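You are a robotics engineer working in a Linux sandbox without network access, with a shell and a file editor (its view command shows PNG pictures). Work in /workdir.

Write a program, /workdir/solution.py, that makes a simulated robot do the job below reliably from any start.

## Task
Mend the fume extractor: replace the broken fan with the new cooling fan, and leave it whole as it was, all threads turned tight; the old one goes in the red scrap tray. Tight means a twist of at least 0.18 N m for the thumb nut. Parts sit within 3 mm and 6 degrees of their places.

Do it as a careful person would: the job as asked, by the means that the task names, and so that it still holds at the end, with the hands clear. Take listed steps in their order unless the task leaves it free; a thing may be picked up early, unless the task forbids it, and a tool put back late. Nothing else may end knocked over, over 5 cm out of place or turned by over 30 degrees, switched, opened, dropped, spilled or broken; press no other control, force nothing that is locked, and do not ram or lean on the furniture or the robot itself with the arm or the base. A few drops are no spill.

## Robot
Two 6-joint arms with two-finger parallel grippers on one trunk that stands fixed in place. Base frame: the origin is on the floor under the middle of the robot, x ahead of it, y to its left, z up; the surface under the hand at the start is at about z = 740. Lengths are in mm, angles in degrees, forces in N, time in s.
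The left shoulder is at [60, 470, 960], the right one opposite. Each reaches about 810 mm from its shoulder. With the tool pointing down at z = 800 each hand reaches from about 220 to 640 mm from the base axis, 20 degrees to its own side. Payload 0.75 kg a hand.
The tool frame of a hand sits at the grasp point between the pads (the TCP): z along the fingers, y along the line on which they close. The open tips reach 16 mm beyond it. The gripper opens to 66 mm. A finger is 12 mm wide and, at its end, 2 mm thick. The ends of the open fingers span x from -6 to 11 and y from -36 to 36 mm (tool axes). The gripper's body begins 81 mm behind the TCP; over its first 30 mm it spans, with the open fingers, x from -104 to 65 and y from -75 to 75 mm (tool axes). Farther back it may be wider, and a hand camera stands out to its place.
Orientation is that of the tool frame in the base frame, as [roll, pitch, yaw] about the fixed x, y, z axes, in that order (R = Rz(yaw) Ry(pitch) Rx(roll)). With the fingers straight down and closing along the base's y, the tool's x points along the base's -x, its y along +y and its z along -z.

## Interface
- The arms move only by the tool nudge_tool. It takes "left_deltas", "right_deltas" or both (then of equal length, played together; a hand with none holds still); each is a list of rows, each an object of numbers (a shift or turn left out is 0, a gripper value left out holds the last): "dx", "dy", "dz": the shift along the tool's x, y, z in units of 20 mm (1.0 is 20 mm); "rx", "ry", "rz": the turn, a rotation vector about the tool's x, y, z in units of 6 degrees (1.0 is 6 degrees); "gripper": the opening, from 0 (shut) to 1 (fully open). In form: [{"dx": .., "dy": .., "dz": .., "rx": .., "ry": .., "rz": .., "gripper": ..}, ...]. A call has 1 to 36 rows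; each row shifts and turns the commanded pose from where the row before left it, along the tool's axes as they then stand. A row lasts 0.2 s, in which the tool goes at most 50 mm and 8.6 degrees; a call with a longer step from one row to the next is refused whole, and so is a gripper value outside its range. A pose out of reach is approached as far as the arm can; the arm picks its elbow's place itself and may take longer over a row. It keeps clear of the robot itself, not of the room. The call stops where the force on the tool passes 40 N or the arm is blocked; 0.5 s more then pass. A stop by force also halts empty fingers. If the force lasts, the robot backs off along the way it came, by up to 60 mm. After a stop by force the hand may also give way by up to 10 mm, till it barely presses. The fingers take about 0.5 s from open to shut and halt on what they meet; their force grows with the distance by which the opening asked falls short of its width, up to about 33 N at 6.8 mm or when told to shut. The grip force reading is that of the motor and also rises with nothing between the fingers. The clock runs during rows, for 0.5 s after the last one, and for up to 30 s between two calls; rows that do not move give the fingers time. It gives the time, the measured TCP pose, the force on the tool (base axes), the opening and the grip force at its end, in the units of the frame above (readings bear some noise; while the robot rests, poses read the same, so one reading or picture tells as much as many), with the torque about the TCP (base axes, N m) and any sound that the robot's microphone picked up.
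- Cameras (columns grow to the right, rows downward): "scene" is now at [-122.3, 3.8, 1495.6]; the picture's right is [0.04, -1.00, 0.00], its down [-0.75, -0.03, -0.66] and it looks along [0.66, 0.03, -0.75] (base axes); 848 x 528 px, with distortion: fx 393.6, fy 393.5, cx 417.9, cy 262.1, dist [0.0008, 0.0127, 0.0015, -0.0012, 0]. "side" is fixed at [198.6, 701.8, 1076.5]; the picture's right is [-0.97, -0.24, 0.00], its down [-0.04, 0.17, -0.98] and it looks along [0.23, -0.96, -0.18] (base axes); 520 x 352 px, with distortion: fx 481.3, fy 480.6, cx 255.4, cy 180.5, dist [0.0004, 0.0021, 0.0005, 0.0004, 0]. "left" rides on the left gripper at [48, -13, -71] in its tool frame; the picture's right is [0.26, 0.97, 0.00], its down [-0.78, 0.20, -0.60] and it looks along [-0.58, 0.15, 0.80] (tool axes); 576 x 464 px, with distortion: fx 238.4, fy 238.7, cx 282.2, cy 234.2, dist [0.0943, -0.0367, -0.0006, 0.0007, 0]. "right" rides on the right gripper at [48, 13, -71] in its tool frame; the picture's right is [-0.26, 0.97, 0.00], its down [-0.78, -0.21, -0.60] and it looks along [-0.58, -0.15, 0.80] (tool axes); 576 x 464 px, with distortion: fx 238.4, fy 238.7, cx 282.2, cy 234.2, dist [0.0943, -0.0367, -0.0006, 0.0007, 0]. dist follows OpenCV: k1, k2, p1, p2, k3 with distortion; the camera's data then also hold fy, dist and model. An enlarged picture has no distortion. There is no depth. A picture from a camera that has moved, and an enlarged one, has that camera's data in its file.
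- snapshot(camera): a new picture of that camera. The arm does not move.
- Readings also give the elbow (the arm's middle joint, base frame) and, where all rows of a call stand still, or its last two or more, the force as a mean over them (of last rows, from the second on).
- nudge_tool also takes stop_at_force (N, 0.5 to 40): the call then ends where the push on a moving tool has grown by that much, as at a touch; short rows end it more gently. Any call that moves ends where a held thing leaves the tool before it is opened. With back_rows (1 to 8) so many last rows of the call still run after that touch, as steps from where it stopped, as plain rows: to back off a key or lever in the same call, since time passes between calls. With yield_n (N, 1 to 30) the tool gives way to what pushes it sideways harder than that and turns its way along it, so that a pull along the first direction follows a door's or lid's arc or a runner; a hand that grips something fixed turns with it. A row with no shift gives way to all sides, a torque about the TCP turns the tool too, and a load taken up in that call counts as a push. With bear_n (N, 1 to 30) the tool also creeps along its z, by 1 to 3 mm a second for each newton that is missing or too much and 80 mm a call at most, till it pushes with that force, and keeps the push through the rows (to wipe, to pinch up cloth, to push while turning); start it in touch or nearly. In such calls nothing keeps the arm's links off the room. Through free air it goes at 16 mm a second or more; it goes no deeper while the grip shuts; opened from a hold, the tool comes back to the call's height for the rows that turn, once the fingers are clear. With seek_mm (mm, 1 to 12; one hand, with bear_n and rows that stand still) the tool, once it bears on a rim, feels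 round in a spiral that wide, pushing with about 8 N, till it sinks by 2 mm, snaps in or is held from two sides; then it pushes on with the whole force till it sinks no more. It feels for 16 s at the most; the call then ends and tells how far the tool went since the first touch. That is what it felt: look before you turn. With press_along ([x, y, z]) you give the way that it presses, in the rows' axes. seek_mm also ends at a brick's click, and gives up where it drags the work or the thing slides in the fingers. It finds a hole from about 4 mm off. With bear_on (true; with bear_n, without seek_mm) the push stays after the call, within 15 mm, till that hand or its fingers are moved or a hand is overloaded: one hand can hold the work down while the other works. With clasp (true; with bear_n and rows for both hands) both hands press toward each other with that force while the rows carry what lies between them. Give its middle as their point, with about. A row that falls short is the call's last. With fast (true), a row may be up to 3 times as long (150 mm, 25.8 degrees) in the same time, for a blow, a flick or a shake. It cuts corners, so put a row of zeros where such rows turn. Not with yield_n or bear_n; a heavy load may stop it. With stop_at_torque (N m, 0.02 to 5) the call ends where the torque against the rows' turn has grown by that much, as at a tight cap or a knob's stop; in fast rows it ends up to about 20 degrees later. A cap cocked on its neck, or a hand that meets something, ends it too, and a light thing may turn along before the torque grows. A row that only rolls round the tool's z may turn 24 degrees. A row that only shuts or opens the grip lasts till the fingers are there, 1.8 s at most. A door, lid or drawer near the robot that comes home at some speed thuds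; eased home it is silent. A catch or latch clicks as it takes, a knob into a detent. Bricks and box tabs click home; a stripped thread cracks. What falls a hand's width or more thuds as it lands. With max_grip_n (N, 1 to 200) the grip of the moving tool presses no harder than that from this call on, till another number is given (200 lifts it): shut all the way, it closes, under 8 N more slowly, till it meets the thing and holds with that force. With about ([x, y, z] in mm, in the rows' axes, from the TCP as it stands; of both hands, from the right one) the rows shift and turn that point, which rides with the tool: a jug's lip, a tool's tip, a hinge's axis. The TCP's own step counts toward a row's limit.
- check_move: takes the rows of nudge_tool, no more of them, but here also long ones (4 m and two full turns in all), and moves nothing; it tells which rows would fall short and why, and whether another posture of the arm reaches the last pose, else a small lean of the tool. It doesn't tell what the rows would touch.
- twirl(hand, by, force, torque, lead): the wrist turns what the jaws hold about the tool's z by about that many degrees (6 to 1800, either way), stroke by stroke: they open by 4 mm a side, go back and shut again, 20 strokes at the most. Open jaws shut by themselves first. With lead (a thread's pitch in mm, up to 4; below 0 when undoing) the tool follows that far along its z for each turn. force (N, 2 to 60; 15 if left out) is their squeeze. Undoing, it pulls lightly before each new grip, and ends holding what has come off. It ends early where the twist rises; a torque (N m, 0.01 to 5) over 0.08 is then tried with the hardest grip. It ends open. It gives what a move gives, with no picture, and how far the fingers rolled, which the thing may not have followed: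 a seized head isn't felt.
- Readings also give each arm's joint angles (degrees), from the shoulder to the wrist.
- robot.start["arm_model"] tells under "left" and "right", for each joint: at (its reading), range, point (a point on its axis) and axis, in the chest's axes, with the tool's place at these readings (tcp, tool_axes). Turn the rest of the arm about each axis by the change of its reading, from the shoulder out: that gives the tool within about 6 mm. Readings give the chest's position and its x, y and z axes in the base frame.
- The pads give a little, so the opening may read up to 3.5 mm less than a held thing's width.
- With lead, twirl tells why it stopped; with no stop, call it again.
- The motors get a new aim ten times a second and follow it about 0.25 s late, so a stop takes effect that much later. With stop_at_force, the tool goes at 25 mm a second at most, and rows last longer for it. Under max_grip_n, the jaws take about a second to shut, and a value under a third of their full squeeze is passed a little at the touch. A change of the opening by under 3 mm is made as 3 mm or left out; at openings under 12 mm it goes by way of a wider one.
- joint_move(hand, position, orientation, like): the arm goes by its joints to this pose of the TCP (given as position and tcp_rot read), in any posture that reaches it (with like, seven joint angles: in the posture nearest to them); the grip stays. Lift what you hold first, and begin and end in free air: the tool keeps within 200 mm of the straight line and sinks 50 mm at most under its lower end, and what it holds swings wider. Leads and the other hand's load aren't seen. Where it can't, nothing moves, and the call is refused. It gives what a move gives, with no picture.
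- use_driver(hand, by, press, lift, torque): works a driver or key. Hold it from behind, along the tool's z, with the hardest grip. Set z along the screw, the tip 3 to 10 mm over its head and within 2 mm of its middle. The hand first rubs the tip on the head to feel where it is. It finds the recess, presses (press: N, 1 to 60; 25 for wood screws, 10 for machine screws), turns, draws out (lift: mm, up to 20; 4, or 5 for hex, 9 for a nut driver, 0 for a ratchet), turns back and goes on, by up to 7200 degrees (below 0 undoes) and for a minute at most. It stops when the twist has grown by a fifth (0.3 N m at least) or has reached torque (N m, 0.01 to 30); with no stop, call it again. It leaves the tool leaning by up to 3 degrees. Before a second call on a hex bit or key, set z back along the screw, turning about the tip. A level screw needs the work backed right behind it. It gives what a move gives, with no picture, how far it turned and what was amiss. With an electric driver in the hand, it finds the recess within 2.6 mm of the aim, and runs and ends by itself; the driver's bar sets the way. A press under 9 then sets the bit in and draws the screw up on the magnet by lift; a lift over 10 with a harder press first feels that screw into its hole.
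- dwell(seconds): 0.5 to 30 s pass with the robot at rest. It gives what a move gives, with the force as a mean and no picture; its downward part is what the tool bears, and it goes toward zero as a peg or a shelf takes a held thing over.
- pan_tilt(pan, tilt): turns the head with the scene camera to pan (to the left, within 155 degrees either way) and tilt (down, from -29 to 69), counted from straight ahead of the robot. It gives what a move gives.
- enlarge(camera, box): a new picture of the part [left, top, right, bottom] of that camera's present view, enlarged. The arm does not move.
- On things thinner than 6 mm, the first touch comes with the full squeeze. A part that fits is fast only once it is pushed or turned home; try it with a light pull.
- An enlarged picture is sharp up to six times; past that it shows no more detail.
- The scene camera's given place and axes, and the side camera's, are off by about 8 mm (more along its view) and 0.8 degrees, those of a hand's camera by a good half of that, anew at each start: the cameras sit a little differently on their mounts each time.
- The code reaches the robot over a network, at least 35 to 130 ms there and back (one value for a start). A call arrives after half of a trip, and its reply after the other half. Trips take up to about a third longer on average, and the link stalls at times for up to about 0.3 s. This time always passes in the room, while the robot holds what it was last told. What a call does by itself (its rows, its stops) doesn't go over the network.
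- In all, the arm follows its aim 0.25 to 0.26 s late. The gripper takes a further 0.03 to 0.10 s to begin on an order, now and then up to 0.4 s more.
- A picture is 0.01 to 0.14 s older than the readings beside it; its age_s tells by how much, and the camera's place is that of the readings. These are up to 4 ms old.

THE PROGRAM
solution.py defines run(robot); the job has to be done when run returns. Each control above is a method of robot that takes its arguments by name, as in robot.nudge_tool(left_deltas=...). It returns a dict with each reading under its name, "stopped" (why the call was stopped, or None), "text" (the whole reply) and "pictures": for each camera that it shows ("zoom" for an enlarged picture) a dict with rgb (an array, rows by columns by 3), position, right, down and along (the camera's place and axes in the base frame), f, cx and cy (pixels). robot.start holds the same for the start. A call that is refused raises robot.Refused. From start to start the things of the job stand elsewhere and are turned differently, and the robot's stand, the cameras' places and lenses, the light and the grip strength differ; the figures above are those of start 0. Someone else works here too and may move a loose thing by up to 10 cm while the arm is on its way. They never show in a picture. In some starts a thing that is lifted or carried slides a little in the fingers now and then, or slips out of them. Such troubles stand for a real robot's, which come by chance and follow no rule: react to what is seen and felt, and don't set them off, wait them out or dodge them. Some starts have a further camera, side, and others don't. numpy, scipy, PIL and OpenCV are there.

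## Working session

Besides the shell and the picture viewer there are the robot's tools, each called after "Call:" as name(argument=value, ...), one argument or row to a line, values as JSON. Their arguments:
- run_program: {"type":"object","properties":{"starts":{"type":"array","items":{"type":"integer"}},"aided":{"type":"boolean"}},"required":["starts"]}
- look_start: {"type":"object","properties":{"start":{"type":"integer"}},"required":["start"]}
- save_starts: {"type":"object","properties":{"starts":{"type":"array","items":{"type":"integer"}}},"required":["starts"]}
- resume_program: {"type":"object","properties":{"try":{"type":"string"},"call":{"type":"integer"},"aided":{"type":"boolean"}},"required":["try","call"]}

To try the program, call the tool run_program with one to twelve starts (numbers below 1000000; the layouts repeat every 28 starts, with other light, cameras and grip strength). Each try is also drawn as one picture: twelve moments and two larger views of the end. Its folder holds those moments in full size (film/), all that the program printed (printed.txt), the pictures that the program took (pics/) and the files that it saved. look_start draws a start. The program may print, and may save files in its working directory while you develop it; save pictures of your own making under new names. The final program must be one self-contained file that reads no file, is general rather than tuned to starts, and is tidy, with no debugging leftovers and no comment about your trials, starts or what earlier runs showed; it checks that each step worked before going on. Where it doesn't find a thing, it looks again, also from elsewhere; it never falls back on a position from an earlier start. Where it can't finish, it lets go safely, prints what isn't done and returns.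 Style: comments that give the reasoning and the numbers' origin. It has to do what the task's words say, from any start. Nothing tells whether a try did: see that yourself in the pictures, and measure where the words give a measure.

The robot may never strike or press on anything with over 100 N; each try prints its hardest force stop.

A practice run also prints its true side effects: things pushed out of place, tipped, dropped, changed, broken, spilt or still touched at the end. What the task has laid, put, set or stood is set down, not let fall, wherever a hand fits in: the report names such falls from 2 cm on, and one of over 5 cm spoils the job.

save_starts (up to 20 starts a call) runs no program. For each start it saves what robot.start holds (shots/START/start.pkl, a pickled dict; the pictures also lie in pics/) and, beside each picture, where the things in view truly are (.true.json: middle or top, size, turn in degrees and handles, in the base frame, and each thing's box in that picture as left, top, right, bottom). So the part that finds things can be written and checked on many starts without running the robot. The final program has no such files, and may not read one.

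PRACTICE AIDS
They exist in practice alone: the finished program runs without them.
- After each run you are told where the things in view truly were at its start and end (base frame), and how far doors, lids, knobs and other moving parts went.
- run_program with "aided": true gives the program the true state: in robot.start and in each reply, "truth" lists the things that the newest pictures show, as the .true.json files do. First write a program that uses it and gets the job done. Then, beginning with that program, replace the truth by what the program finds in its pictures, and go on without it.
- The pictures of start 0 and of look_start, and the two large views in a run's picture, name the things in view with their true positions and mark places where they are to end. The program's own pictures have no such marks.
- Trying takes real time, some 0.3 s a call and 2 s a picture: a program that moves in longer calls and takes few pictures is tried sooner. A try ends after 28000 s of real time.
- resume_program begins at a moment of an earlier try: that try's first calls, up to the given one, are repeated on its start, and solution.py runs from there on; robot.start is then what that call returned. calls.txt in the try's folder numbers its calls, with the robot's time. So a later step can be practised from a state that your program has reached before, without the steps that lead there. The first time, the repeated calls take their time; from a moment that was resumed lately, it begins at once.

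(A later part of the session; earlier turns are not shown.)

View /workdir/pics/a.png

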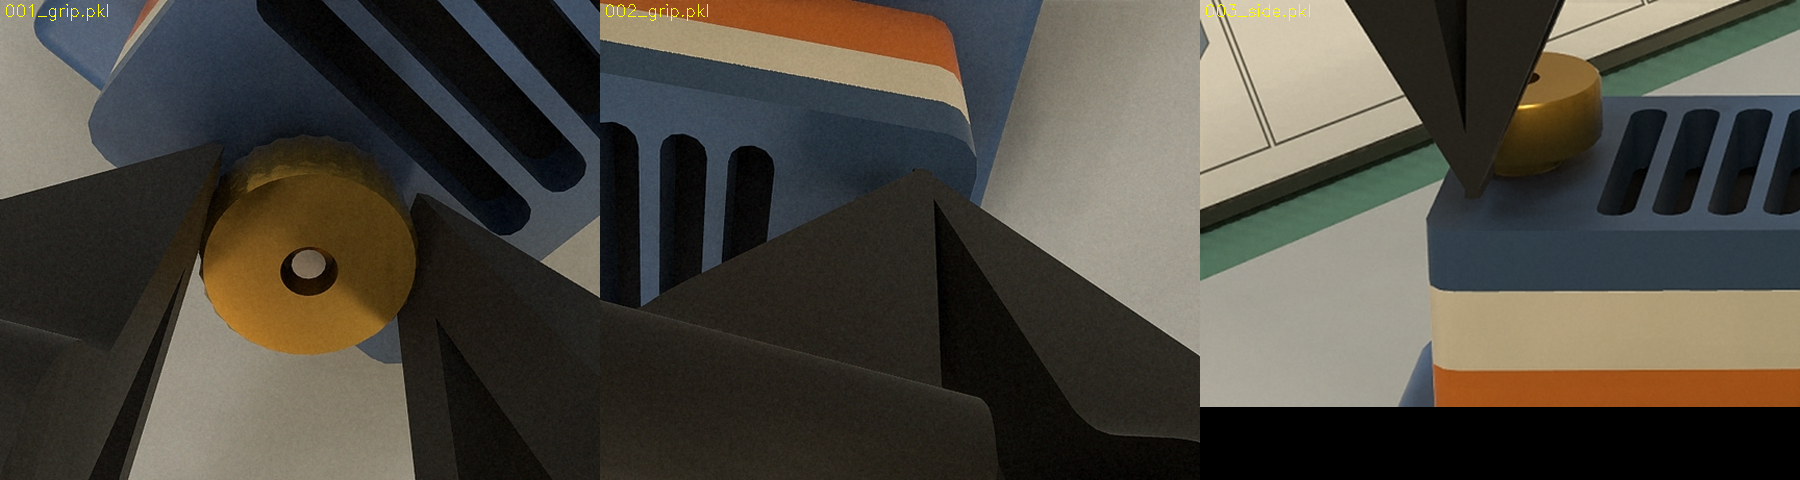

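```bash
cd /workdir; ls; ls dev; wc -l dev/*.py; cat dev/build.sh; cat dev/p1_geom.py dev/p2_vision.py
```

```text
dev
pics
runs
shots
solution.py
start0
truths.txt
base.py
build.sh
calib.py
e1.py
e10.py
e11.py
e12.py
e2.py
e3.py
e4.py
e5.py
e6.py
e7.py
e8.py
e9.py
lib.py
mont.py
p1_geom.py
p2_vision.py
p3_kin.py
p4_shapes.py
p5_hand.py
roll.pkl
t1.py
t2.py
t3.py
t4.py
t5.py
t6.py
t7.py
t8.py
truth0.py
xu2.py
xutil.py
   59 dev/base.py
   37 dev/calib.py
   37 dev/e1.py
   20 dev/e10.py
   33 dev/e11.py
    8 dev/e12.py
   27 dev/e2.py
   20 dev/e3.py
   34 dev/e4.py
   20 dev/e5.py
   34 dev/e6.py
   20 dev/e7.py
   11 dev/e8.py
   20 dev/e9.py
   40 dev/lib.py
   17 dev/mont.py
   70 dev/p1_geom.py
  282 dev/p2_vision.py
   45 dev/p3_kin.py
  122 dev/p4_shapes.py
  234 dev/p5_hand.py
   17 dev/t1.py
   11 dev/t2.py
   13 dev/t3.py
   26 dev/t4.py
   74 dev/t5.py
   12 dev/t6.py
    8 dev/t7.py
   31 dev/t8.py
    7 dev/truth0.py
   71 dev/xu2.py
   42 dev/xutil.py
 1502 total
#!/bin/bash
# usage: build.sh experiment.py  -> solution.py = library parts + experiment
cd /workdir
(echo "import pickle, json"; echo "from scipy.spatial import ConvexHull"; cat dev/p[0-9]_*.py; echo; cat "$@") > solution.py
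python3 -c "import ast;ast.parse(open('/workdir/solution.py').read())"
import cv2
import numpy as np
from scipy.spatial.transform import Rotation

# ----------------------------------------------------------------------------------------------
# Frames. A pose is a 4 x 4 matrix; lengths are in mm, angles in degrees unless a name says "rad".
# ----------------------------------------------------------------------------------------------


def frame(rot=None, pos=(0, 0, 0)):
    T = np.eye(4)
    if rot is not None:
        T[:3, :3] = rot
    T[:3, 3] = pos
    return T


def shift(x=0.0, y=0.0, z=0.0):
    return frame(pos=(x, y, z))


def turn(axes, angles):
    return frame(Rotation.from_euler(axes, angles, degrees=True).as_matrix())


def upright(pos, yaw):
    return shift(*pos) @ turn("z", yaw)


def inv(T):
    return frame(T[:3, :3].T, -T[:3, :3].T @ T[:3, 3])


def apply(T, points):
    return np.asarray(points, float) @ T[:3, :3].T + T[:3, 3]


def twist(T):
    """A small pose as six numbers: its shift, then its rotation vector in radians."""
    return np.r_[T[:3, 3], Rotation.from_matrix(T[:3, :3]).as_rotvec()]


def untwist(v):
    return frame(Rotation.from_rotvec(v[3:]).as_matrix(), v[:3])


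def yaw_of(T):
    return float(np.degrees(np.arctan2(T[1, 0], T[0, 0])))


def tilt_of(T):
    """Angle between the pose's z axis and the vertical, whichever way it points."""
    return float(np.degrees(np.arccos(min(1.0, abs(T[2, 2])))))


def angle_of(T):
    return float(np.degrees(np.linalg.norm(twist(T)[3:])))


def wrap(angle, period=360.0):
    return (angle + period / 2) % period - period / 2


def norm(v):
    return float(np.linalg.norm(v))


def unit(v):
    v = np.asarray(v, float)
    return v / np.maximum(np.linalg.norm(v, axis=-1, keepdims=True), 1e-9)


# ----------------------------------------------------------------------------------------------
# Pictures and the fitting of shapes to their edges
# ----------------------------------------------------------------------------------------------

# Each edge of a shape says how its inner side differs from its outer one, as weights on the
# logarithms of red, green and blue. Such differences don't depend on brightness or colour cast.
DARK = (-1 / 3, -1 / 3, -1 / 3)
LIGHT = (1 / 3, 1 / 3, 1 / 3)
DULL = (0.0, 0.0, -1.0)  # black against grey as well as against blue
BLUE = (-1.0, 0.0, 1.0)
WARM = (1.0, 0.0, -1.0)
YELLOW = (0.4, 0.6, -1.0)
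RED = (1.0, -1.0, 0.0)
UP = np.array([0.0, 0.0, 1.0])


class View:
    """One picture with its lens and the best guess of its camera's pose."""

    def __init__(self, picture):
        self.rgb = np.asarray(picture["rgb"])
        self.f = np.array([picture["f"], picture.get("fy", picture["f"])], float)
        self.c = np.array([picture["cx"], picture["cy"]], float)
        self.dist = np.array(picture["dist"] if picture.get("dist") is not None else [0] * 5, float)
        axes = np.stack([picture["right"], picture["down"], picture["along"]], 1)
        self.pose = frame(Rotation.from_matrix(axes).as_matrix(), picture["position"])
        self.smooth = cv2.GaussianBlur(self.rgb.astype(np.float32), (0, 0), 0.8)
        self.size = np.array(self.rgb.shape[1::-1], float)
        self.hiders = []  # (shape, pose in the camera's frame) of what may stand in the way

    def lens(self, points):
        """Pixels of points that are given in the camera's frame."""
        z = np.maximum(points[..., 2], 1.0)
        x, y = np.clip(points[..., 0] / z, -2, 2), np.clip(points[..., 1] / z, -2, 2)
        k1, k2, p1, p2, k3 = self.dist
        r2 = np.minimum(x * x + y * y, 2.6)  # the polynomial folds back outside the picture
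        s = 1 + r2 * (k1 + r2 * (k2 + r2 * k3))
        u = x * s + 2 * p1 * x * y + p2 * (r2 + 2 * x * x)
        v = y * s + p1 * (r2 + 2 * y * y) + 2 * p2 * x * y
        return np.stack([u, v], -1) * self.f + self.c

    def project(self, points):
        return self.lens(apply(inv(self.pose), points))

    def rays(self, pixels):
        """Directions in the camera's frame."""
        K = np.array([[self.f[0], 0, self.c[0]], [0, self.f[1], self.c[1]], [0, 0, 1]])
        xy = cv2.undistortPoints(np.asarray(pixels, float).reshape(-1, 1, 2), K, self.dist)[:, 0]
        return np.c_[xy, np.ones(len(xy))]

    def on_level(self, pixels, z):
        rays = self.rays(pixels) @ self.pose[:3, :3].T
        return self.pose[:3, 3] + rays * ((z - self.pose[2, 3]) / np.minimum(rays[:, 2], -1e-3))[:, None]

    def inside(self, pixels, margin=0.0):
        return np.all((pixels >= margin) & (pixels <= self.size - 1 - margin), axis=-1)

    def colours(self, pixels):
        pixels = np.asarray(pixels, np.float32)
        grid = pixels.reshape(-1, pixels.shape[-2], 2)
        out = cv2.remap(self.smooth, grid, None, cv2.INTER_LINEAR, borderMode=cv2.BORDER_REPLICATE)
        return out.reshape(pixels.shape[:-1] + (3,))


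def outline(half_x, half_y, radius, step, centre=(0, 0)):
    """Points and outward normals round a rectangle with rounded corners (or round a circle)."""
    points, normals = [], []
    for k, (sx, sy) in enumerate(((1, 1), (-1, 1), (-1, -1), (1, -1))):
        corner = np.array([sx * (half_x - radius), sy * (half_y - radius)])
        count = max(2, int(round(radius * np.pi / 2 / step)))
        for a in (k + (np.arange(count) + 0.5) / count) * np.pi / 2:
            normals.append([np.cos(a), np.sin(a)])
            points.append(corner + radius * np.array(normals[-1]))
        side = np.array([np.cos((k + 1) * np.pi / 2), np.sin((k + 1) * np.pi / 2)])
        length = 2 * ((half_y if k % 2 else half_x) - radius)
        count = int(round(length / step))
        for s in (np.arange(count) + 0.5) / max(count, 1) * length:
            normals.append(side)
            points.append(corner + radius * side + s * np.array([-side[1], side[0]]))
    return np.array(points) + centre, np.array(normals)


def along_line(start, end, step):
    count = max(1, int(round(norm(np.subtract(end, start)) / step)))
    return np.add(start, np.outer((np.arange(count) + 0.5) / count, np.subtract(end, start)))


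class Shape:
    """The edges by which a thing is known in a picture, and the convex blocks that it fills."""

    def __init__(self):
        # A row: point, direction, a step to the inner side, the normal of the face on that side,
        # the contrast, and how many mm the true edge may lie off the drawn one.
        self.edges = np.zeros((0, 16))
        # The same for round bars, with their radius as a 17th number: their two side lines
        # depend on where they are seen from.
        self.rods = np.zeros((0, 17))
        self.blocks = []

    def add(self, points, along, inward, face, contrast, slack):
        columns = [np.broadcast_to(c, (len(points), 3)) for c in (points, along, inward, face, contrast)]
        self.edges = np.vstack([self.edges, np.hstack(columns + [np.full((len(points), 1), slack)])])

    def ring(self, half_x, half_y, radius, z, contrast, side="top", centre=(0, 0), step=4.0, slack=0.1):
        """A level outline. Its inner side is the flat "top", or the wall "above" or "below" it.

        A "rim" is that part of a top's outline which stands against the background."""
        xy, out = outline(half_x, half_y, radius, step, centre)
        out = np.c_[out, np.zeros(len(out))]
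        inward, face = {"top": (-out, UP), "rim": (-out, -out), "above": (UP, out), "below": (-UP, out)}[side]
        self.add(np.c_[xy, np.full(len(xy), z)], np.cross(UP, out), inward, face, contrast, slack)

    def circle(self, radius, z, contrast, side="top", centre=(0, 0), step=3.0, slack=0.1):
        self.ring(radius, radius, radius, z, contrast, side, centre, step, slack)

    def line(self, start, end, inward, face, contrast, step=3.0, slack=0.1):
        self.add(along_line(start, end, step), unit(np.subtract(end, start)), unit(inward), unit(face), contrast, slack)

    def rod(self, start, end, radius, contrast, step=3.0, slack=0.1):
        points = along_line(start, end, step)
        rest = np.r_[unit(np.subtract(end, start)), np.zeros(6), contrast, slack, radius]
        self.rods = np.vstack([self.rods, np.c_[points, np.tile(rest, (len(points), 1))]])

    def block(self, half_x, half_y, radius, z0, z1, centre=(0, 0)):
        a = np.arange(16) * np.pi / 8
        out = np.c_[np.cos(a), np.sin(a)]
        reach = np.abs(out) @ [half_x - radius, half_y - radius] + radius + out @ np.array(centre, float)
        self.blocks.append(np.vstack([np.c_[out, np.zeros(16), reach], [0, 0, 1, z1], [0, 0, -1, -z0]]))

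    def hull(self, points):
        planes = ConvexHull(points).equations
        self.blocks.append(planes * [1, 1, 1, -1])

    def joined(self, other, pose=np.eye(4)):
        """This shape with another one that stands at `pose` in it."""
        both, edges, rods = Shape(), other.edges.copy(), other.rods.copy()
        for rows in (edges, rods):
            rows[:, :12] = (rows[:, :12].reshape(-1, 3) @ pose[:3, :3].T).reshape(-1, 12)
            rows[:, :3] += pose[:3, 3]
        both.edges, both.rods = np.vstack([self.edges, edges]), np.vstack([self.rods, rods])
        both.blocks = self.blocks + [(planes * [1, 1, 1, -1]) @ inv(pose) * [1, 1, 1, -1] for planes in other.blocks]
        return both

    def edges_from(self, eye):
        rows = [self.edges]
        to_eye, along, radius = eye - self.rods[:, :3], self.rods[:, 3:6], self.rods[:, 16:]
        across = to_eye - along * np.sum(to_eye * along, 1, keepdims=True)
        near = np.minimum(radius / np.maximum(np.linalg.norm(across, axis=1, keepdims=True), 1e-6), 0.9)
        for sign in (-1, 1):
            out = near * unit(across) + sign * np.sqrt(1 - near ** 2) * np.cross(along, unit(across))
            rows.append(np.c_[self.rods[:, :3] + radius * out, along, -out, unit(across), self.rods[:, 12:16]])
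        rows = np.vstack(rows)
        # a face that is seen at under 7 degrees is too narrow to give a clean edge
        return rows[np.sum(unit(eye - rows[:, :3]) * rows[:, 9:12], 1) > 0.12]

    def hides(self, eye, points, grown):
        """Which points can't be seen from the eye, with the blocks grown by so many mm."""
        hidden = np.zeros(len(points), bool)
        for planes in self.blocks:
            room = planes[:, 3] + grown - points @ planes[:, :3].T
            rate = (eye - points) @ planes[:, :3].T
            t = room / np.where(np.abs(rate) < 1e-9, 1e-9, rate)
            enter = np.max(np.where(rate < -1e-9, t, 0), 1)
            leave = np.min(np.where(rate < -1e-9, 1, t), 1)
            hidden |= enter < np.minimum(leave, 1)
        return hidden


def visible_edges(view, shape, seen, margin=3.0):
    """The shape's edges that the view shows when the shape stands at `seen` in the camera's frame.

    Gives their points in the camera's frame, their pixels, their normals in the picture (pointing
    to the inner side), contrasts and slacks."""
    eye = inv(seen)[:3, 3]
    rows = shape.edges_from(eye)
    rows = rows[~shape.hides(eye, rows[:, :3], -0.35)]
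    points = apply(seen, rows[:, :3])
    pixels = view.lens(points)
    keep = (points[:, 2] > 15) & view.inside(pixels, margin)
    for other, place in view.hiders:
        keep &= ~other.hides(inv(place)[:3, 3], apply(inv(place), points), 0.0)
    rows, points, pixels = rows[keep], points[keep], pixels[keep]
    along = unit(view.lens(points + 0.1 * rows[:, 3:6] @ seen[:3, :3].T) - pixels)
    inward = view.lens(points + 0.1 * rows[:, 6:9] @ seen[:3, :3].T) - pixels
    normals = np.c_[-along[:, 1], along[:, 0]]
    normals *= np.where(np.sum(normals * inward, 1) < 0, -1, 1)[:, None]
    return points, pixels, normals, rows[:, 12:15], rows[:, 15]


def edge_candidates(view, pixels, normals, contrasts, reach):
    """Up to three edges of the right kind within `reach` pixels along each normal.

    Gives their offsets in pixels and their strengths (0 where there is none)."""
    span = int(np.ceil(reach)) + 4
    steps = np.arange(-span, span + 1.0)
    along = np.c_[-normals[:, 1], normals[:, 0]]
    line = pixels[:, None] + steps[:, None] * normals[:, None]
    colour = sum(view.colours(line + k * along[:, None]) for k in (-1.2, 0, 1.2)) / 3
    tone = np.einsum("nsc,nc->ns", np.log(colour + 12), contrasts)  # 12 keeps the grain in black down
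    rise = np.zeros_like(tone)
    rise[:, 2:-2] = tone[:, 4:] - tone[:, :-4]
    # The place comes from the plain colour gradient, since the logarithm would pull it to the dark side.
    slope = np.zeros_like(tone)
    slope[:, 1:-1] = np.linalg.norm(colour[:, 2:] - colour[:, :-2], axis=2)
    peak = np.zeros(tone.shape, bool)
    peak[:, 1:-1] = (slope[:, 1:-1] >= slope[:, :-2]) & (slope[:, 1:-1] > slope[:, 2:])
    strength = np.where(peak & (rise > 0.09) & (np.abs(steps) <= span - 4) & view.inside(line, 1), rise, 0)
    best = np.clip(np.argsort(-strength, 1)[:, :3], 1, 2 * span - 1)
    before, at, after = (np.take_along_axis(slope, best + k, 1) for k in (-1, 0, 1))
    fraction = np.clip(0.5 * (before - after) / np.minimum(before - 2 * at + after, -1e-6), -0.5, 0.5)
    strength = np.take_along_axis(strength, best, 1)
    return steps[best] + fraction, np.where(strength > 0.3 * strength[:, :1], strength, 0)


class Fit:
    """What a fit found: the pose, the share of visible edges that matched, and its firmness."""

    def __init__(self, pose, share=0.0, count=0, information=np.zeros((6, 6))):
        self.pose, self.share, self.count, self.information = pose, share, count, information


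def fit_shape(views, shape, guess, spread, reaches=(6, 3, 1.5, 0.8), prior=None):
    """Move the shape from `guess` (base frame) till its edges lie on those in the views.

    spread: how far (three mm, three degrees, in the shape's axes) the pose may lie from `prior`.
    reaches: how many mm around each edge is searched, round by round."""
    pose, prior = guess, guess if prior is None else prior
    stiffness = np.diag(1 / np.r_[spread[:3], np.radians(spread[3:])] ** 2)
    for reach in reaches:
        parts = []
        for view in views:
            seen = inv(view.pose) @ pose
            points, pixels, normals, contrasts, slack = visible_edges(view, shape, seen)
            if len(points) < 4:
                continue
            scale = view.f[0] / np.median(points[:, 2])
            window = max(reach * scale, 2.5)
            offsets, strengths = edge_candidates(view, pixels, normals, contrasts, window)
            local = apply(inv(seen), points)
            moves = [np.broadcast_to(e, local.shape) for e in np.eye(3)] + [np.cross(e, local) / 50 for e in np.eye(3)]
            slopes = [np.sum((view.lens(points + 0.05 * m @ seen[:3, :3].T) - pixels) * normals, 1) / 0.05 for m in moves]
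            noise = np.hypot(0.35, slack * scale)
            parts.append((np.stack(slopes, 1) * [1, 1, 1, 50, 50, 50], offsets, strengths, noise, np.full(len(noise), window)))
        if not parts:
            return Fit(pose)
        slopes, offsets, strengths, noise, window = (np.concatenate(c) for c in zip(*parts))
        step, away = np.zeros(6), twist(inv(prior) @ pose)
        for width in (1.0, 0.7, 0.5, 0.35, 0.25):
            # Each sample pulls toward its nearest candidate, the less the farther off that is.
            limit = np.maximum(window * width * 1.3, 3.5 * noise)
            misses = np.where(strengths > 0, offsets - (slopes @ step)[:, None], 1e6)
            miss = np.take_along_axis(misses, np.argmin(np.abs(misses), 1)[:, None], 1)[:, 0]
            weights = np.maximum(1 - (miss / limit) ** 2, 0) ** 2 / np.maximum(noise, limit / 5) ** 2
            weights *= 0.25  # neighbouring samples share their errors
            information = slopes.T @ (weights[:, None] * slopes)
            step += np.linalg.solve(information + stiffness, slopes.T @ (weights * miss) - stiffness @ (away + step))
        pose = pose @ untwist(step)
    matched = np.abs(miss) < 3 * noise
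    return Fit(pose, float(matched.mean()), int(matched.sum()), information)


def slide_shape(view, shape, guess, reach):
    """Slide the shape's picture by up to `reach` mm to where most edges fit; gives pose and score."""
    seen = inv(view.pose) @ guess
    points, pixels, normals, contrasts, _ = visible_edges(view, shape, seen)
    if len(points) < 8:
        return guess, 0.0
    pick = np.linspace(0, len(points) - 1, min(len(points), 160)).astype(int)
    pixels, normals, contrasts = pixels[pick], normals[pick], contrasts[pick]
    middle = points.mean(0)
    scale = view.f[0] / middle[2]
    gap = max(2.0, reach * scale / 14)
    steps = np.arange(-14, 15) * min(gap, reach * scale / 14)
    slides = np.stack(np.meshgrid(steps, steps), -1).reshape(-1, 2)
    at = pixels[:, None] + slides
    rise = np.log((view.colours(at + gap * normals[:, None]) + 12) / (view.colours(at - gap * normals[:, None]) + 12))
    scores = np.clip(np.einsum("nsc,nc->ns", rise, contrasts), -0.3, 0.5).mean(0) / 0.5
    best = np.argmax(scores)
    before, after = unit(view.rays(view.lens(middle) + np.array([[0, 0], slides[best]])))
    return view.pose @ untwist(np.r_[0, 0, 0, np.cross(before, after)]) @ seen, float(scores[best])
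```

```bash
cd /workdir; cat dev/p3_kin.py dev/p4_shapes.py
```

```text
# ----------------------------------------------------------------------------------------------
# Arm kinematics
# ----------------------------------------------------------------------------------------------


class Chain:
    """Forward and inverse kinematics of one arm, from robot.start["arm_model"]."""

    def __init__(self, model, chest):
        self.used = [k for k, (low, high) in enumerate(model["range"]) if high > low]
        self.home = np.array(model["at"], float)[self.used]
        self.range = np.array(model["range"], float)[self.used]
        self.points = apply(chest, np.array(model["point"], float)[self.used])
        self.axes = unit(np.array(model["axis"], float)[self.used] @ chest[:3, :3].T)
        axes = Rotation.from_matrix(np.array(model["tool_axes"], float).T).as_matrix()
        self.tool = chest @ frame(axes, model["tcp"])

    def joints(self, q):
        """The tool's pose, and each joint's point and axis."""
        turns = Rotation.from_rotvec(self.axes * np.radians(q - self.home)[:, None]).as_matrix()
        T, points, axes = np.eye(4), [], []
        for rot, point, axis in zip(turns, self.points, self.axes):
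            points.append(apply(T, point))
            axes.append(T[:3, :3] @ axis)
            T = T @ frame(rot, point - rot @ point)
        return T @ self.tool, np.array(points), np.array(axes)

    def pose(self, q):
        return self.joints(q)[0]

    def solve(self, goal, q):
        """Joint angles near q that give this pose, or None where there are none."""
        q = np.array(q, float)
        for _ in range(60):
            T, points, axes = self.joints(q)
            miss = np.r_[goal[:3, 3] - T[:3, 3], 200 * twist(goal @ inv(T))[3:]]
            if norm(miss) < 0.01:
                return q
            J = np.vstack([np.cross(axes, T[:3, 3] - points).T, 200 * axes.T])
            step = np.degrees(np.linalg.solve(J.T @ J + np.eye(6), J.T @ miss))
            q += step * min(1.0, 20 / max(np.abs(step).max(), 1e-9))
            q = np.clip(q, self.range[:, 0], self.range[:, 1])
        return None


# ----------------------------------------------------------------------------------------------
# The things. Sizes were measured in close pictures. Each frame has its origin under the middle
# of the thing, z up, and x along its length.
# ----------------------------------------------------------------------------------------------

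BOARD_Z = 748.0  # the bench at 740 and the 8 mm parts board on it
DECK_Z = 40.0  # top of the extractor's base, where the fans and the shroud stand
STACK_H = 47.0  # shroud 24, filter 13, grille 10
STUD_X, STUD_TOP = 65.0, 99.0
FAN_X, FAN_H = 25.5, 20.0
SQUARE = ((1, 1), (-1, 1), (-1, -1), (1, -1))
NUT_H, NUT_R = 14.0, 12.5
TIP = 16.0  # the fingertips reach this far beyond the TCP


def make_base():
    shape = Shape()
    # a 180 x 84 mm box with edges rounded to 4 mm
    for z in (36.0, 5.0):
        for s in (-1, 1):
            shape.rod((-86, 38 * s, z), (86, 38 * s, z), 4, BLUE, 4, 0.15 if z > 20 else 0.7)
            shape.rod((86 * s, -38, z), (86 * s, 38, z), 4, BLUE, 4, 0.15 if z > 20 else 0.7)
    corners = [(86 * sx, 38 * sy, z) for sx in (-1, 1) for sy in (-1, 1) for z in (5.0, 36.0)]
    for low, high in zip(corners[::2], corners[1::2]):
        shape.rod(low, high, 4, BLUE, 4, 0.15)
    ways = unit([w for w in np.ndindex(3, 3, 3) if w != (1, 1, 1)] - np.ones(3))
    shape.blocks.append(np.c_[ways, np.max(ways @ np.transpose(corners), 1) + 3.9])
    return shape


def make_stack(slots=True):
    """Shroud, filter and grille, one on the other."""
    shape = Shape()
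    shape.ring(76, 29, 5.7, 0, WARM, "above", slack=0.15)
    shape.ring(76, 29, 5.7, 24, WARM, "below")
    shape.ring(76, 29, 5.7, 37, BLUE, "above")
    shape.ring(76, 29, 5.7, STACK_H, BLUE, slack=0.15)
    for k in range(12 if slots else 0):
        shape.ring(2.87, 22.76, 2.87, STACK_H, DARK, centre=((k - 5.5) * 8.594, 0), step=6)
    shape.block(76, 29, 5.7, 0, STACK_H)
    return shape


def make_nut():
    shape = Shape()
    shape.circle(NUT_R, NUT_H, YELLOW, step=2)
    shape.circle(3.3, NUT_H, DARK, step=1.3)
    shape.rod((0, 0, 4), (0, 0, NUT_H), NUT_R, YELLOW, 2, 0.25)
    shape.block(NUT_R - 0.2, NUT_R - 0.2, NUT_R - 0.2, 3, NUT_H)
    return shape


def make_fan(white=True):
    shape = Shape()
    shape.ring(25, 25, 3.5, FAN_H, DULL, "rim", step=3)
    shape.ring(25, 25, 3.5, FAN_H, DARK, "below", step=3)
    shape.ring(25, 25, 3.5, 0, DARK, "above", step=3, slack=0.3)
    shape.circle(23.05, FAN_H, DARK, step=3)
    for sx, sy in SQUARE:
        shape.circle(2.0, FAN_H, DARK, centre=(20 * sx, 20 * sy), step=1.2)
        shape.rod((21.5 * sx, 21.5 * sy, 1), (21.5 * sx, 21.5 * sy, FAN_H - 1), 3.5, DULL)
    if white:
        shape.circle(10.25, 18.25, LIGHT, slack=0.2)
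    shape.block(25, 25, 3.5, 0, 18.25)
    return shape


def make_fingers(gap):
    """The outline of both fingers as their own camera sees it, in the tool frame."""
    shape = Shape()
    for s in (-1, 1):
        def at(x, y, z):
            return np.array([x, s * (gap / 2 + y), z])
        face = (48, 0, -71)
        shape.line(at(7.9, 3.0, 14), at(12.75, 13.3, -10), (0, -s, 0), face, DARK, 2, 0.05)
        shape.line(at(6.0, -0.08, TIP), at(-0.8, -0.08, TIP), (0, s, -1), face, DARK, 0.6, 0.05)
        shape.line(at(-3.0, 0.12, 14), at(-13.05, 2.86, -14), (1, s, 0), face, DARK, 2, 0.05)
    return shape


def make_hand(gap, body):
    """Blocks a little larger than the fingers (and the gripper's body), to mask what they hide."""
    shape = Shape()
    for s in (-1, 1):
        rims = ((TIP + 0.7, -3, 8.3, -0.7, 3), (-14, -14.5, 15, 2, 16.5), (-32, -21, 20, 3.5, 25))
        shape.hull([(x, s * (gap / 2 + y), z) for z, *xy in rims for x in xy[:2] for y in xy[2:]])
        shape.hull([(x, s * (gap / 2 + y), z) for x in (-25, 27) for y in (2, 32) for z in (-32, -81)])
    if body:
        shape.hull([(x, y, z) for x in (-104, 65) for y in (-78, 78) for z in (-70, -230)])
    return shape


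def nut_seat(side, lift=0.0):
    return shift(side * STUD_X, 0, DECK_Z + STACK_H + lift)


def fan_seat(side, lift=0.0):
    return shift(side * FAN_X, 0, DECK_Z + lift)


BASE, STACK, NUT, FAN, ANY_FAN = make_base(), make_stack(), make_nut(), make_fan(), make_fan(False)
STACK_SEAT = shift(z=DECK_Z)


def make_open(fans):
    """The base without the stack; fans tells for each side which fan sits there, if any."""
    shape = BASE.joined(Shape())
    for side in (-1, 1):
        if side in fans:
            shape = shape.joined(fans[side], fan_seat(side))
        else:
            shape.circle(21.5, DECK_Z, DULL, centre=(side * FAN_X, 0))
    return shape


def make_extractor(nuts=(-1, 1), slots=True):
    shape = BASE.joined(make_stack(slots), STACK_SEAT)
    for side in nuts:
        shape = shape.joined(NUT, nut_seat(side))
    return shape
```

```bash
cd /workdir; cat dev/p5_hand.py dev/xu2.py
```

```text
# ----------------------------------------------------------------------------------------------
# One arm: where it truly is, and how it gets somewhere
# ----------------------------------------------------------------------------------------------

DOWN = turn("y", 180)  # the tool pointing down, its camera on the -x side
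ROW_KEYS = ("dx", "dy", "dz", "rx", "ry", "rz")
# Degrees by which each joint stays behind its command, measured by moving to and fro at 500 mm
# of reach: SAG whichever way it moved, DRAG in the way it moved.
SAG = np.array([0.0, -1.25, -0.37, 0.0, 0.0, 0.0])
DRAG = np.array([0.11, 0.93, 0.48, 0.17, 0.24, 0.12])
STIFFNESS = np.array([200.0, 200.0, 200.0, 40.0, 40.0, 10.0])  # N m per radian


class Link:
    """The robot with its latest readings."""

    def __init__(self, robot):
        self.robot, self.state = robot, robot.start

    def call(self, name, **arguments):
        reply = getattr(self.robot, name)(**arguments)
        if "left_position" in reply:
            self.state = reply
        return reply

    def picture(self, camera, box=None):
        if box is None:
            return View(self.call("snapshot", camera=camera)["pictures"][camera])
        return View(self.call("enlarge", camera=camera, box=[int(round(b)) for b in box])["pictures"]["zoom"])


class Hand:
    def __init__(self, link, name):
        self.link, self.name, self.side = link, name, 1 if name == "left" else -1
        start = link.state
        chest = frame(np.array(start["chest axes"], float).T, start["chest position"])
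        self.chain = Chain(start["arm_model"][name], chest)
        self.aim = self.chain.home.copy()  # the commanded pose, as joint angles
        self.mount = shift(48, -13 * self.side, -71) @ turn("xyz", [-36.64, 0, 90 - 14.84 * self.side])
        # The true pose is that of the readings with six joint offsets (radians) and a shift (mm).
        self.error = np.zeros(9)
        self.doubt = np.diag(np.r_[np.radians([0.6, 0.6, 0.8, 2, 2, 3]), 10, 10, 6] ** 2)
        self.fixed_at = self.angles()
        self.sag, self.drag = np.zeros(6), np.ones(6)  # how this arm differs from SAG and DRAG

    def read(self, what):
        return self.link.state[f"{self.name}_{what}"]

    def angles(self):
        return np.array(self.read("joint angles"), float)[self.chain.used]

    def fine_angles(self):
        """The joint angles that go with the pose reading, which is the finer one in position."""
        q = self.chain.solve(self.reading(), self.angles())
        return self.angles() if q is None else q

    def gap(self):
        return float(self.read("finger_gap"))

    def reading(self):
        return shift(*self.read("position")) @ turn("xyz", self.read("tcp_rot"))

    def true_of(self, q):
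        return shift(*self.error[6:]) @ self.chain.pose(q + np.degrees(self.error[:6]))

    def pose(self):
        """Where the tool truly is. The pose readings are finer than those of the joints."""
        q = self.angles()
        return self.true_of(q) @ inv(self.chain.pose(q)) @ self.reading()

    def solve(self, goal, margin=0.0):
        """The joint readings at which the tool is truly at `goal`; None if it can't get there.

        With a margin (mm) the wrist keeps so far within the stretched arm's length."""
        goal = shift(*-self.error[6:]) @ goal
        wrist = apply(goal, [0, 0, -199.7]) - self.chain.points[1]
        if norm(wrist) > 605.0 - margin:
            return None
        bearing = np.degrees(np.arctan2(wrist[1], wrist[0]))
        roll = wrap(yaw_of(goal @ inv(DOWN)) - bearing) * self.side
        q = self.chain.solve(goal, [-self.side * bearing, 15, 75, 0, 90, np.clip(roll, -170, 170)])
        if q is None:
            return None
        q -= np.degrees(self.error[:6])
        return q if np.all((q > self.chain.range[:, 0] + 3) & (q < self.chain.range[:, 1] - 3)) else None

    def play(self, path, grip=None, **options):
        """Command a list of joint angles, one a row; steps that are too long for a row are split."""
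        rows, aims, before = [], [], self.aim
        for end in path:
            step = twist(inv(self.chain.pose(before)) @ self.chain.pose(end))
            rolls = np.allclose(before[:5], end[:5], atol=1e-9)
            count = max(1, int(np.ceil(max(norm(step[:3]) / 45, np.degrees(norm(step[3:])) / (23.5 if rolls else 8)))))
            for q in np.linspace(before, end, count + 1)[1:]:
                step = twist(inv(self.chain.pose(before)) @ self.chain.pose(q))
                row = dict(zip(ROW_KEYS, map(float, np.r_[step[:3] / 20, np.degrees(step[3:]) / 6])))
                rows.append({"rz": row["rz"]} if rolls else row)
                aims.append(q)
                before = q
        if grip is not None:
            rows[0]["gripper"] = float(grip) / 66
        for first in range(0, len(rows), 36):
            reply = self.link.call("nudge_tool", **{f"{self.name}_deltas": rows[first:first + 36]}, **options)
            self.aim = aims[first:first + 36][-1]
            if reply["stopped"] or "bear_n" in options:
                self.aim = self.angles()
                break
        return reply

    def line(self, start, end, step):
        """Joint angles along a straight line, in steps that fit a row."""
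        A, B = self.chain.pose(start), self.chain.pose(end)
        poses = [self.chain.pose(q) for q in np.linspace(start, end, 5)]
        turned = sum(angle_of(inv(a) @ b) for a, b in zip(poses, poses[1:]))
        count = max(1, int(np.ceil(max(norm(B[:3, 3] - A[:3, 3]) / step, turned / 7.0))))
        path = []
        for share in np.arange(1, count + 1) / count:
            q = start + share * (end - start)
            straight = self.chain.solve(frame(self.chain.pose(q)[:3, :3], A[:3, 3] + share * (B[:3, 3] - A[:3, 3])), q)
            path.append(q if straight is None else straight)
        return path

    def reach(self, goal):
        q = self.solve(goal)
        if q is None:
            raise Trouble(f"the {self.name} hand can't reach {np.round(goal[:3, 3])}")
        return q

    def friction(self, q):
        """A joint comes to rest short of its command: by a sag, plus a drag in the way it moved."""
        _, points, _ = self.chain.joints(q)
        load = norm((points[4] - points[1])[:2]) / 500  # the shoulder's grows with the arm's lever
        return SAG * [1, load, 1, 1, 1, 1] + self.sag, DRAG * [1, load, 1, 1, 1, 1] * self.drag

    def rest(self):
        """The command that holds the arm where it is, with no joint pulling."""
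        q = self.fine_angles()
        return q + self.friction(q)[0]

    def pushing(self, q, force):
        """What to add to the command so that the tool pushes with this force (N, base axes)."""
        T, points, axes = self.chain.joints(q)
        return np.degrees(np.cross(axes, T[:3, 3] - points) @ force / 1000 / STIFFNESS)

    def rebase(self):
        """Rows only add to the last command, so set that to a known pose."""
        self.aim = self.rest()
        pose = self.chain.pose(self.aim)
        self.link.call("joint_move", hand=self.name, position=pose[:3, 3].tolist(),
                       orientation=Rotation.from_matrix(pose[:3, :3]).as_euler("xyz", degrees=True).tolist(),
                       like=[float(a) for a in self.read("joint angles")])

    def move(self, goal, grip=None, step=25.0, push=0.0, free=True, **options):
        """Go along a straight line, each joint commanded ahead by what its friction holds back.

        push: so many N downward at the end. free: nothing is touched, so a miss tells of friction."""
        start, end = self.fine_angles(), self.reach(goal)
        path = [start] + self.line(start, end, step)
        aims = []
        for k in range(1, len(path)):
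            sag, drag = self.friction(path[k])
            heading = np.clip((path[k] - path[max(0, k - 8)]) / 0.08, -1, 1)
            aims.append(path[k] + sag + heading * drag)
        aims.append(aims[-1] + self.pushing(end, -push * UP))
        reply = self.play(aims, grip, **options)
        if free and not push and not reply["stopped"]:
            short = np.clip(end - self.fine_angles(), -DRAG, DRAG)
            self.sag += 0.2 * short
            self.drag = np.clip(self.drag + 0.1 * heading * short / DRAG, 0.5, 1.6)
        return reply

    def miss(self, goal):
        return self.pose()[:3, 3] - goal[:3, 3]

    def trim(self, goal, turn_too=True):
        """Correct the last mm or two sideways by the wrist, whose short lever gives the finest steps."""
        q = self.fine_angles()
        T, points, axes = self.chain.joints(q)
        slopes = np.vstack([np.cross(axes, T[:3, 3] - points).T[:2], axes.T[2:]])[:, 3:]
        change = np.zeros(6)
        change[3:] = np.degrees(np.linalg.solve(slopes, np.r_[-self.miss(goal)[:2], twist(goal @ inv(self.pose()))[5]]))
        sag, drag = self.friction(q)
        return self.play([q + sag + change + np.clip(change / 0.08, -1, 1) * drag * 0.7] * 2)

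    def place(self, goal, grip=None, step=25.0, within=0.8, height=1.5, tries=4):
        """Move, and correct till the tool is so near sideways and in height."""
        self.move(goal, grip, step)
        for _ in range(tries):
            miss = self.miss(goal)
            if abs(miss[2]) > height or norm(miss[:2]) > 2.5:
                self.move(goal)
            elif norm(miss[:2]) > within:
                self.trim(goal)

    def roll(self, angle):
        """Commands that roll the tool about its z; a positive angle tightens a thread."""
        count = int(np.ceil(abs(angle) / 23.4))
        return [self.aim - [0, 0, 0, 0, 0, self.side * angle * k / count] for k in range(1, count + 1)]

    def set_grip(self, gap, **options):
        return self.play([self.aim, self.aim], gap, **options)

    def view(self, box=None):
        view = self.link.picture(self.name, box)
        view.pose = self.pose() @ self.mount
        view.hiders = [(make_hand(self.gap(), False), inv(self.mount))]
        return view

    def fix(self, view, expected, fit):
        """Correct the error model: a thing that stands at `expected` was seen at fit.pose."""
        q = self.angles()
        moved = min(1.0, 0.15 + np.abs(q - self.fixed_at).max() / 25)
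        # The joints' play and sag change with the posture; the wrist's play is about 1.3 degrees.
        self.doubt += np.diag(np.r_[np.radians([0.25, 0.25, 0.3, 0.7, 0.7, 0.5]), 1, 1, 1] ** 2) * moved ** 2
        _, points, axes = self.chain.joints(q + np.degrees(self.error[:6]))
        back = expected[:3, :3].T
        slopes = np.zeros((6, 9))
        slopes[:3, :6] = back @ np.cross(axes, expected[:3, 3] - self.error[6:] - points).T
        slopes[3:, :6] = back @ axes.T
        slopes[:3, 6:] = back
        information = np.linalg.inv(self.doubt) + slopes.T @ fit.information @ slopes
        self.doubt = np.linalg.inv(information)
        seen, before, step = inv(view.pose) @ fit.pose, self.error.copy(), np.zeros(9)
        for _ in range(3):
            miss = -twist(inv(expected) @ self.pose() @ self.mount @ seen)
            step = self.doubt @ slopes.T @ fit.information @ (miss + slopes @ step)
            self.error = before + step
        self.fixed_at, view.pose = q, self.pose() @ self.mount


class Trouble(Exception):
    """A step could not be done."""
np.set_printoptions(precision=2, suppress=True, linewidth=200)
def tw(T): v=twist(T); v[3:]=np.degrees(v[3:]); return v
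def dn(p,yaw): return upright(p,yaw)@DOWN
def things(r, name): return [t for t in r['truth'] if t['name'] == name and 'centre' in t]
def brief(r,*names): return [(t['name'],t['centre'],t['yaw'],t['tilt']) for t in r['truth'] if 'centre' in t and 'yaw' in t and any(n in t['name'] for n in names)]
def say(h, tag=''):
    r = h.link.state; n=h.name
    print(tag, r['time_s'], r[n+'_position'], r[n+'_tcp_rot'], 'F', r.get(n+'_mean force', r[n+'_wrist_force']), 'T', r[n+'_torque'], 'gap', r[n+'_finger_gap'], r[n+'_finger_force'], r['stopped'], [l for l in r['text'].split('\n') if not l.startswith(('left', 'right', 'chest', 'head', 'time'))])
N=[0]
def keep(view,tag,**more):
    N[0]+=1
    pickle.dump(dict(pic=dict(rgb=view.rgb,f=view.f[0],fy=view.f[1],cx=view.c[0],cy=view.c[1],dist=view.dist,position=view.pose[:3,3],right=view.pose[:3,0],down=view.pose[:3,1],along=view.pose[:3,2]),hiders=[(s.blocks,p) for s,p in view.hiders],**more),open('%03d_%s.pkl'%(N[0],tag),'wb'))
def calib_fingers(h):
    v=h.view([150,110,430,300]); v.hiders=[]; v.pose=h.mount.copy(); S=make_fingers(h.gap())
    G,sc=slide_shape(v,S,np.eye(4),13)
    F=fit_shape([v],S,G,[5,5,5,.4,.4,.4],reaches=(4,3,2,1,.6,.5),prior=np.eye(4))
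    h.mount=inv(F.pose)@h.mount; print('fingers',h.name,round(F.share,2),tw(F.pose))
def look(h,S,X,coarse=None,box=None,tag='look'):
    v=h.view(box); g=X
    if coarse is not None:
        g,sc=slide_shape(v,coarse,X,28)
        g=fit_shape([v],coarse,g,[10,10,10,6,6,6],reaches=(6,4,3,2)).pose
    F=fit_shape([v],S,g,[10,10,10,6,6,6],reaches=(3,2,1.5,.8,.6))
    if F.share>.4: h.fix(v,X,F)
    print('  look',h.name,round(F.share,2),tw(inv(X)@F.pose),'err',np.degrees(h.error[:6]),h.error[6:])
    keep(v,tag,X=X)
    return v
def truths(L,*names):
    r=L.call('snapshot',camera='scene'); print('   T',brief(r,*names))
def scene_zoom(L,p,tag,half=70,cam='scene'):
    v=View(L.robot.start['pictures'][cam]) if 'pictures' in L.robot.start and cam in L.robot.start['pictures'] else L.picture(cam)
    c=v.project(np.array(p,float)); z=L.picture(cam,[c[0]-half,c[1]-half*.62,c[0]+half,c[1]+half*.62]); keep(z,tag); return z

CALLS=[0]
_call=Link.call
def _counted(self,name,**a):
    CALLS[0]+=1
    return _call(self,name,**a)
Link.call=_counted
HK=('aim','mount','error','doubt','fixed_at','sag','drag')
def checkpoint(tag,L,hands,W):
    L.call('dwell',seconds=0.5)
    pickle.dump(dict(calls=CALLS[0],start={k:v for k,v in W['start'].items() if k!='pictures'},hands={h.name:{k:getattr(h,k) for k in HK} for h in hands},W={k:v for k,v in W.items() if k!='start'}),open('ck_%s.pk'%tag,'wb'))
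    print('CHECKPOINT',tag,CALLS[0])
def restore(robot,path):
    d=pickle.load(open('/workdir/runs/'+path,'rb')); L=Link(robot); now=L.state; L.state=d['start']
    hands=[Hand(L,n) for n in ('left','right')]; L.state=now; CALLS[0]=d['calls']
    for h in hands:
        for k,v in d['hands'][h.name].items(): setattr(h,k,v)
    d['W']['start']=d['start']
    return L,hands[0],hands[1],d['W']
def rollrows(h,deg):
    n=int(np.ceil(abs(deg)/24)); rows=[dict(rz=deg/n/6) for _ in range(n)]
    h.aim=h.aim.copy(); h.aim[5]-=h.side*deg
    return rows
def nudge(h,rows,**o): return h.link.call('nudge_tool',**{h.name+'_deltas':rows},**o)
def bearing(h,p): return np.degrees(np.arctan2(p[1]-470*h.side,p[0]-60))
def park(h): 
    h.move(dn((330,400*h.side,1000),-20*h.side))
def hider(shape,grow=1.0):
    s=Shape(); s.blocks=[b+[0,0,0,grow] for b in shape.blocks]; return s
def both(h,S,X,part,H,box=None,tag=None):
    """fit held part and the target in one picture; returns H and the part's pose in X"""
    v=h.view(box); P=h.pose()
    Fp=fit_shape([v],part,P@H,[3,3,3,4,4,4],reaches=(2.5,1.5,.8,.5)); H=inv(P)@Fp.pose
    v.hiders.append((hider(part,2),inv(v.pose)@Fp.pose))
    F=fit_shape([v],S,X,[10,10,10,6,6,6],reaches=(4,2.5,1.5,.8,.6))
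    rel=inv(F.pose)@Fp.pose
    if F.share>.4: h.fix(v,X,F)
    if tag: keep(v,tag,X=X,H=H)
    return H,rel,(round(Fp.share,2),round(F.share,2))
```

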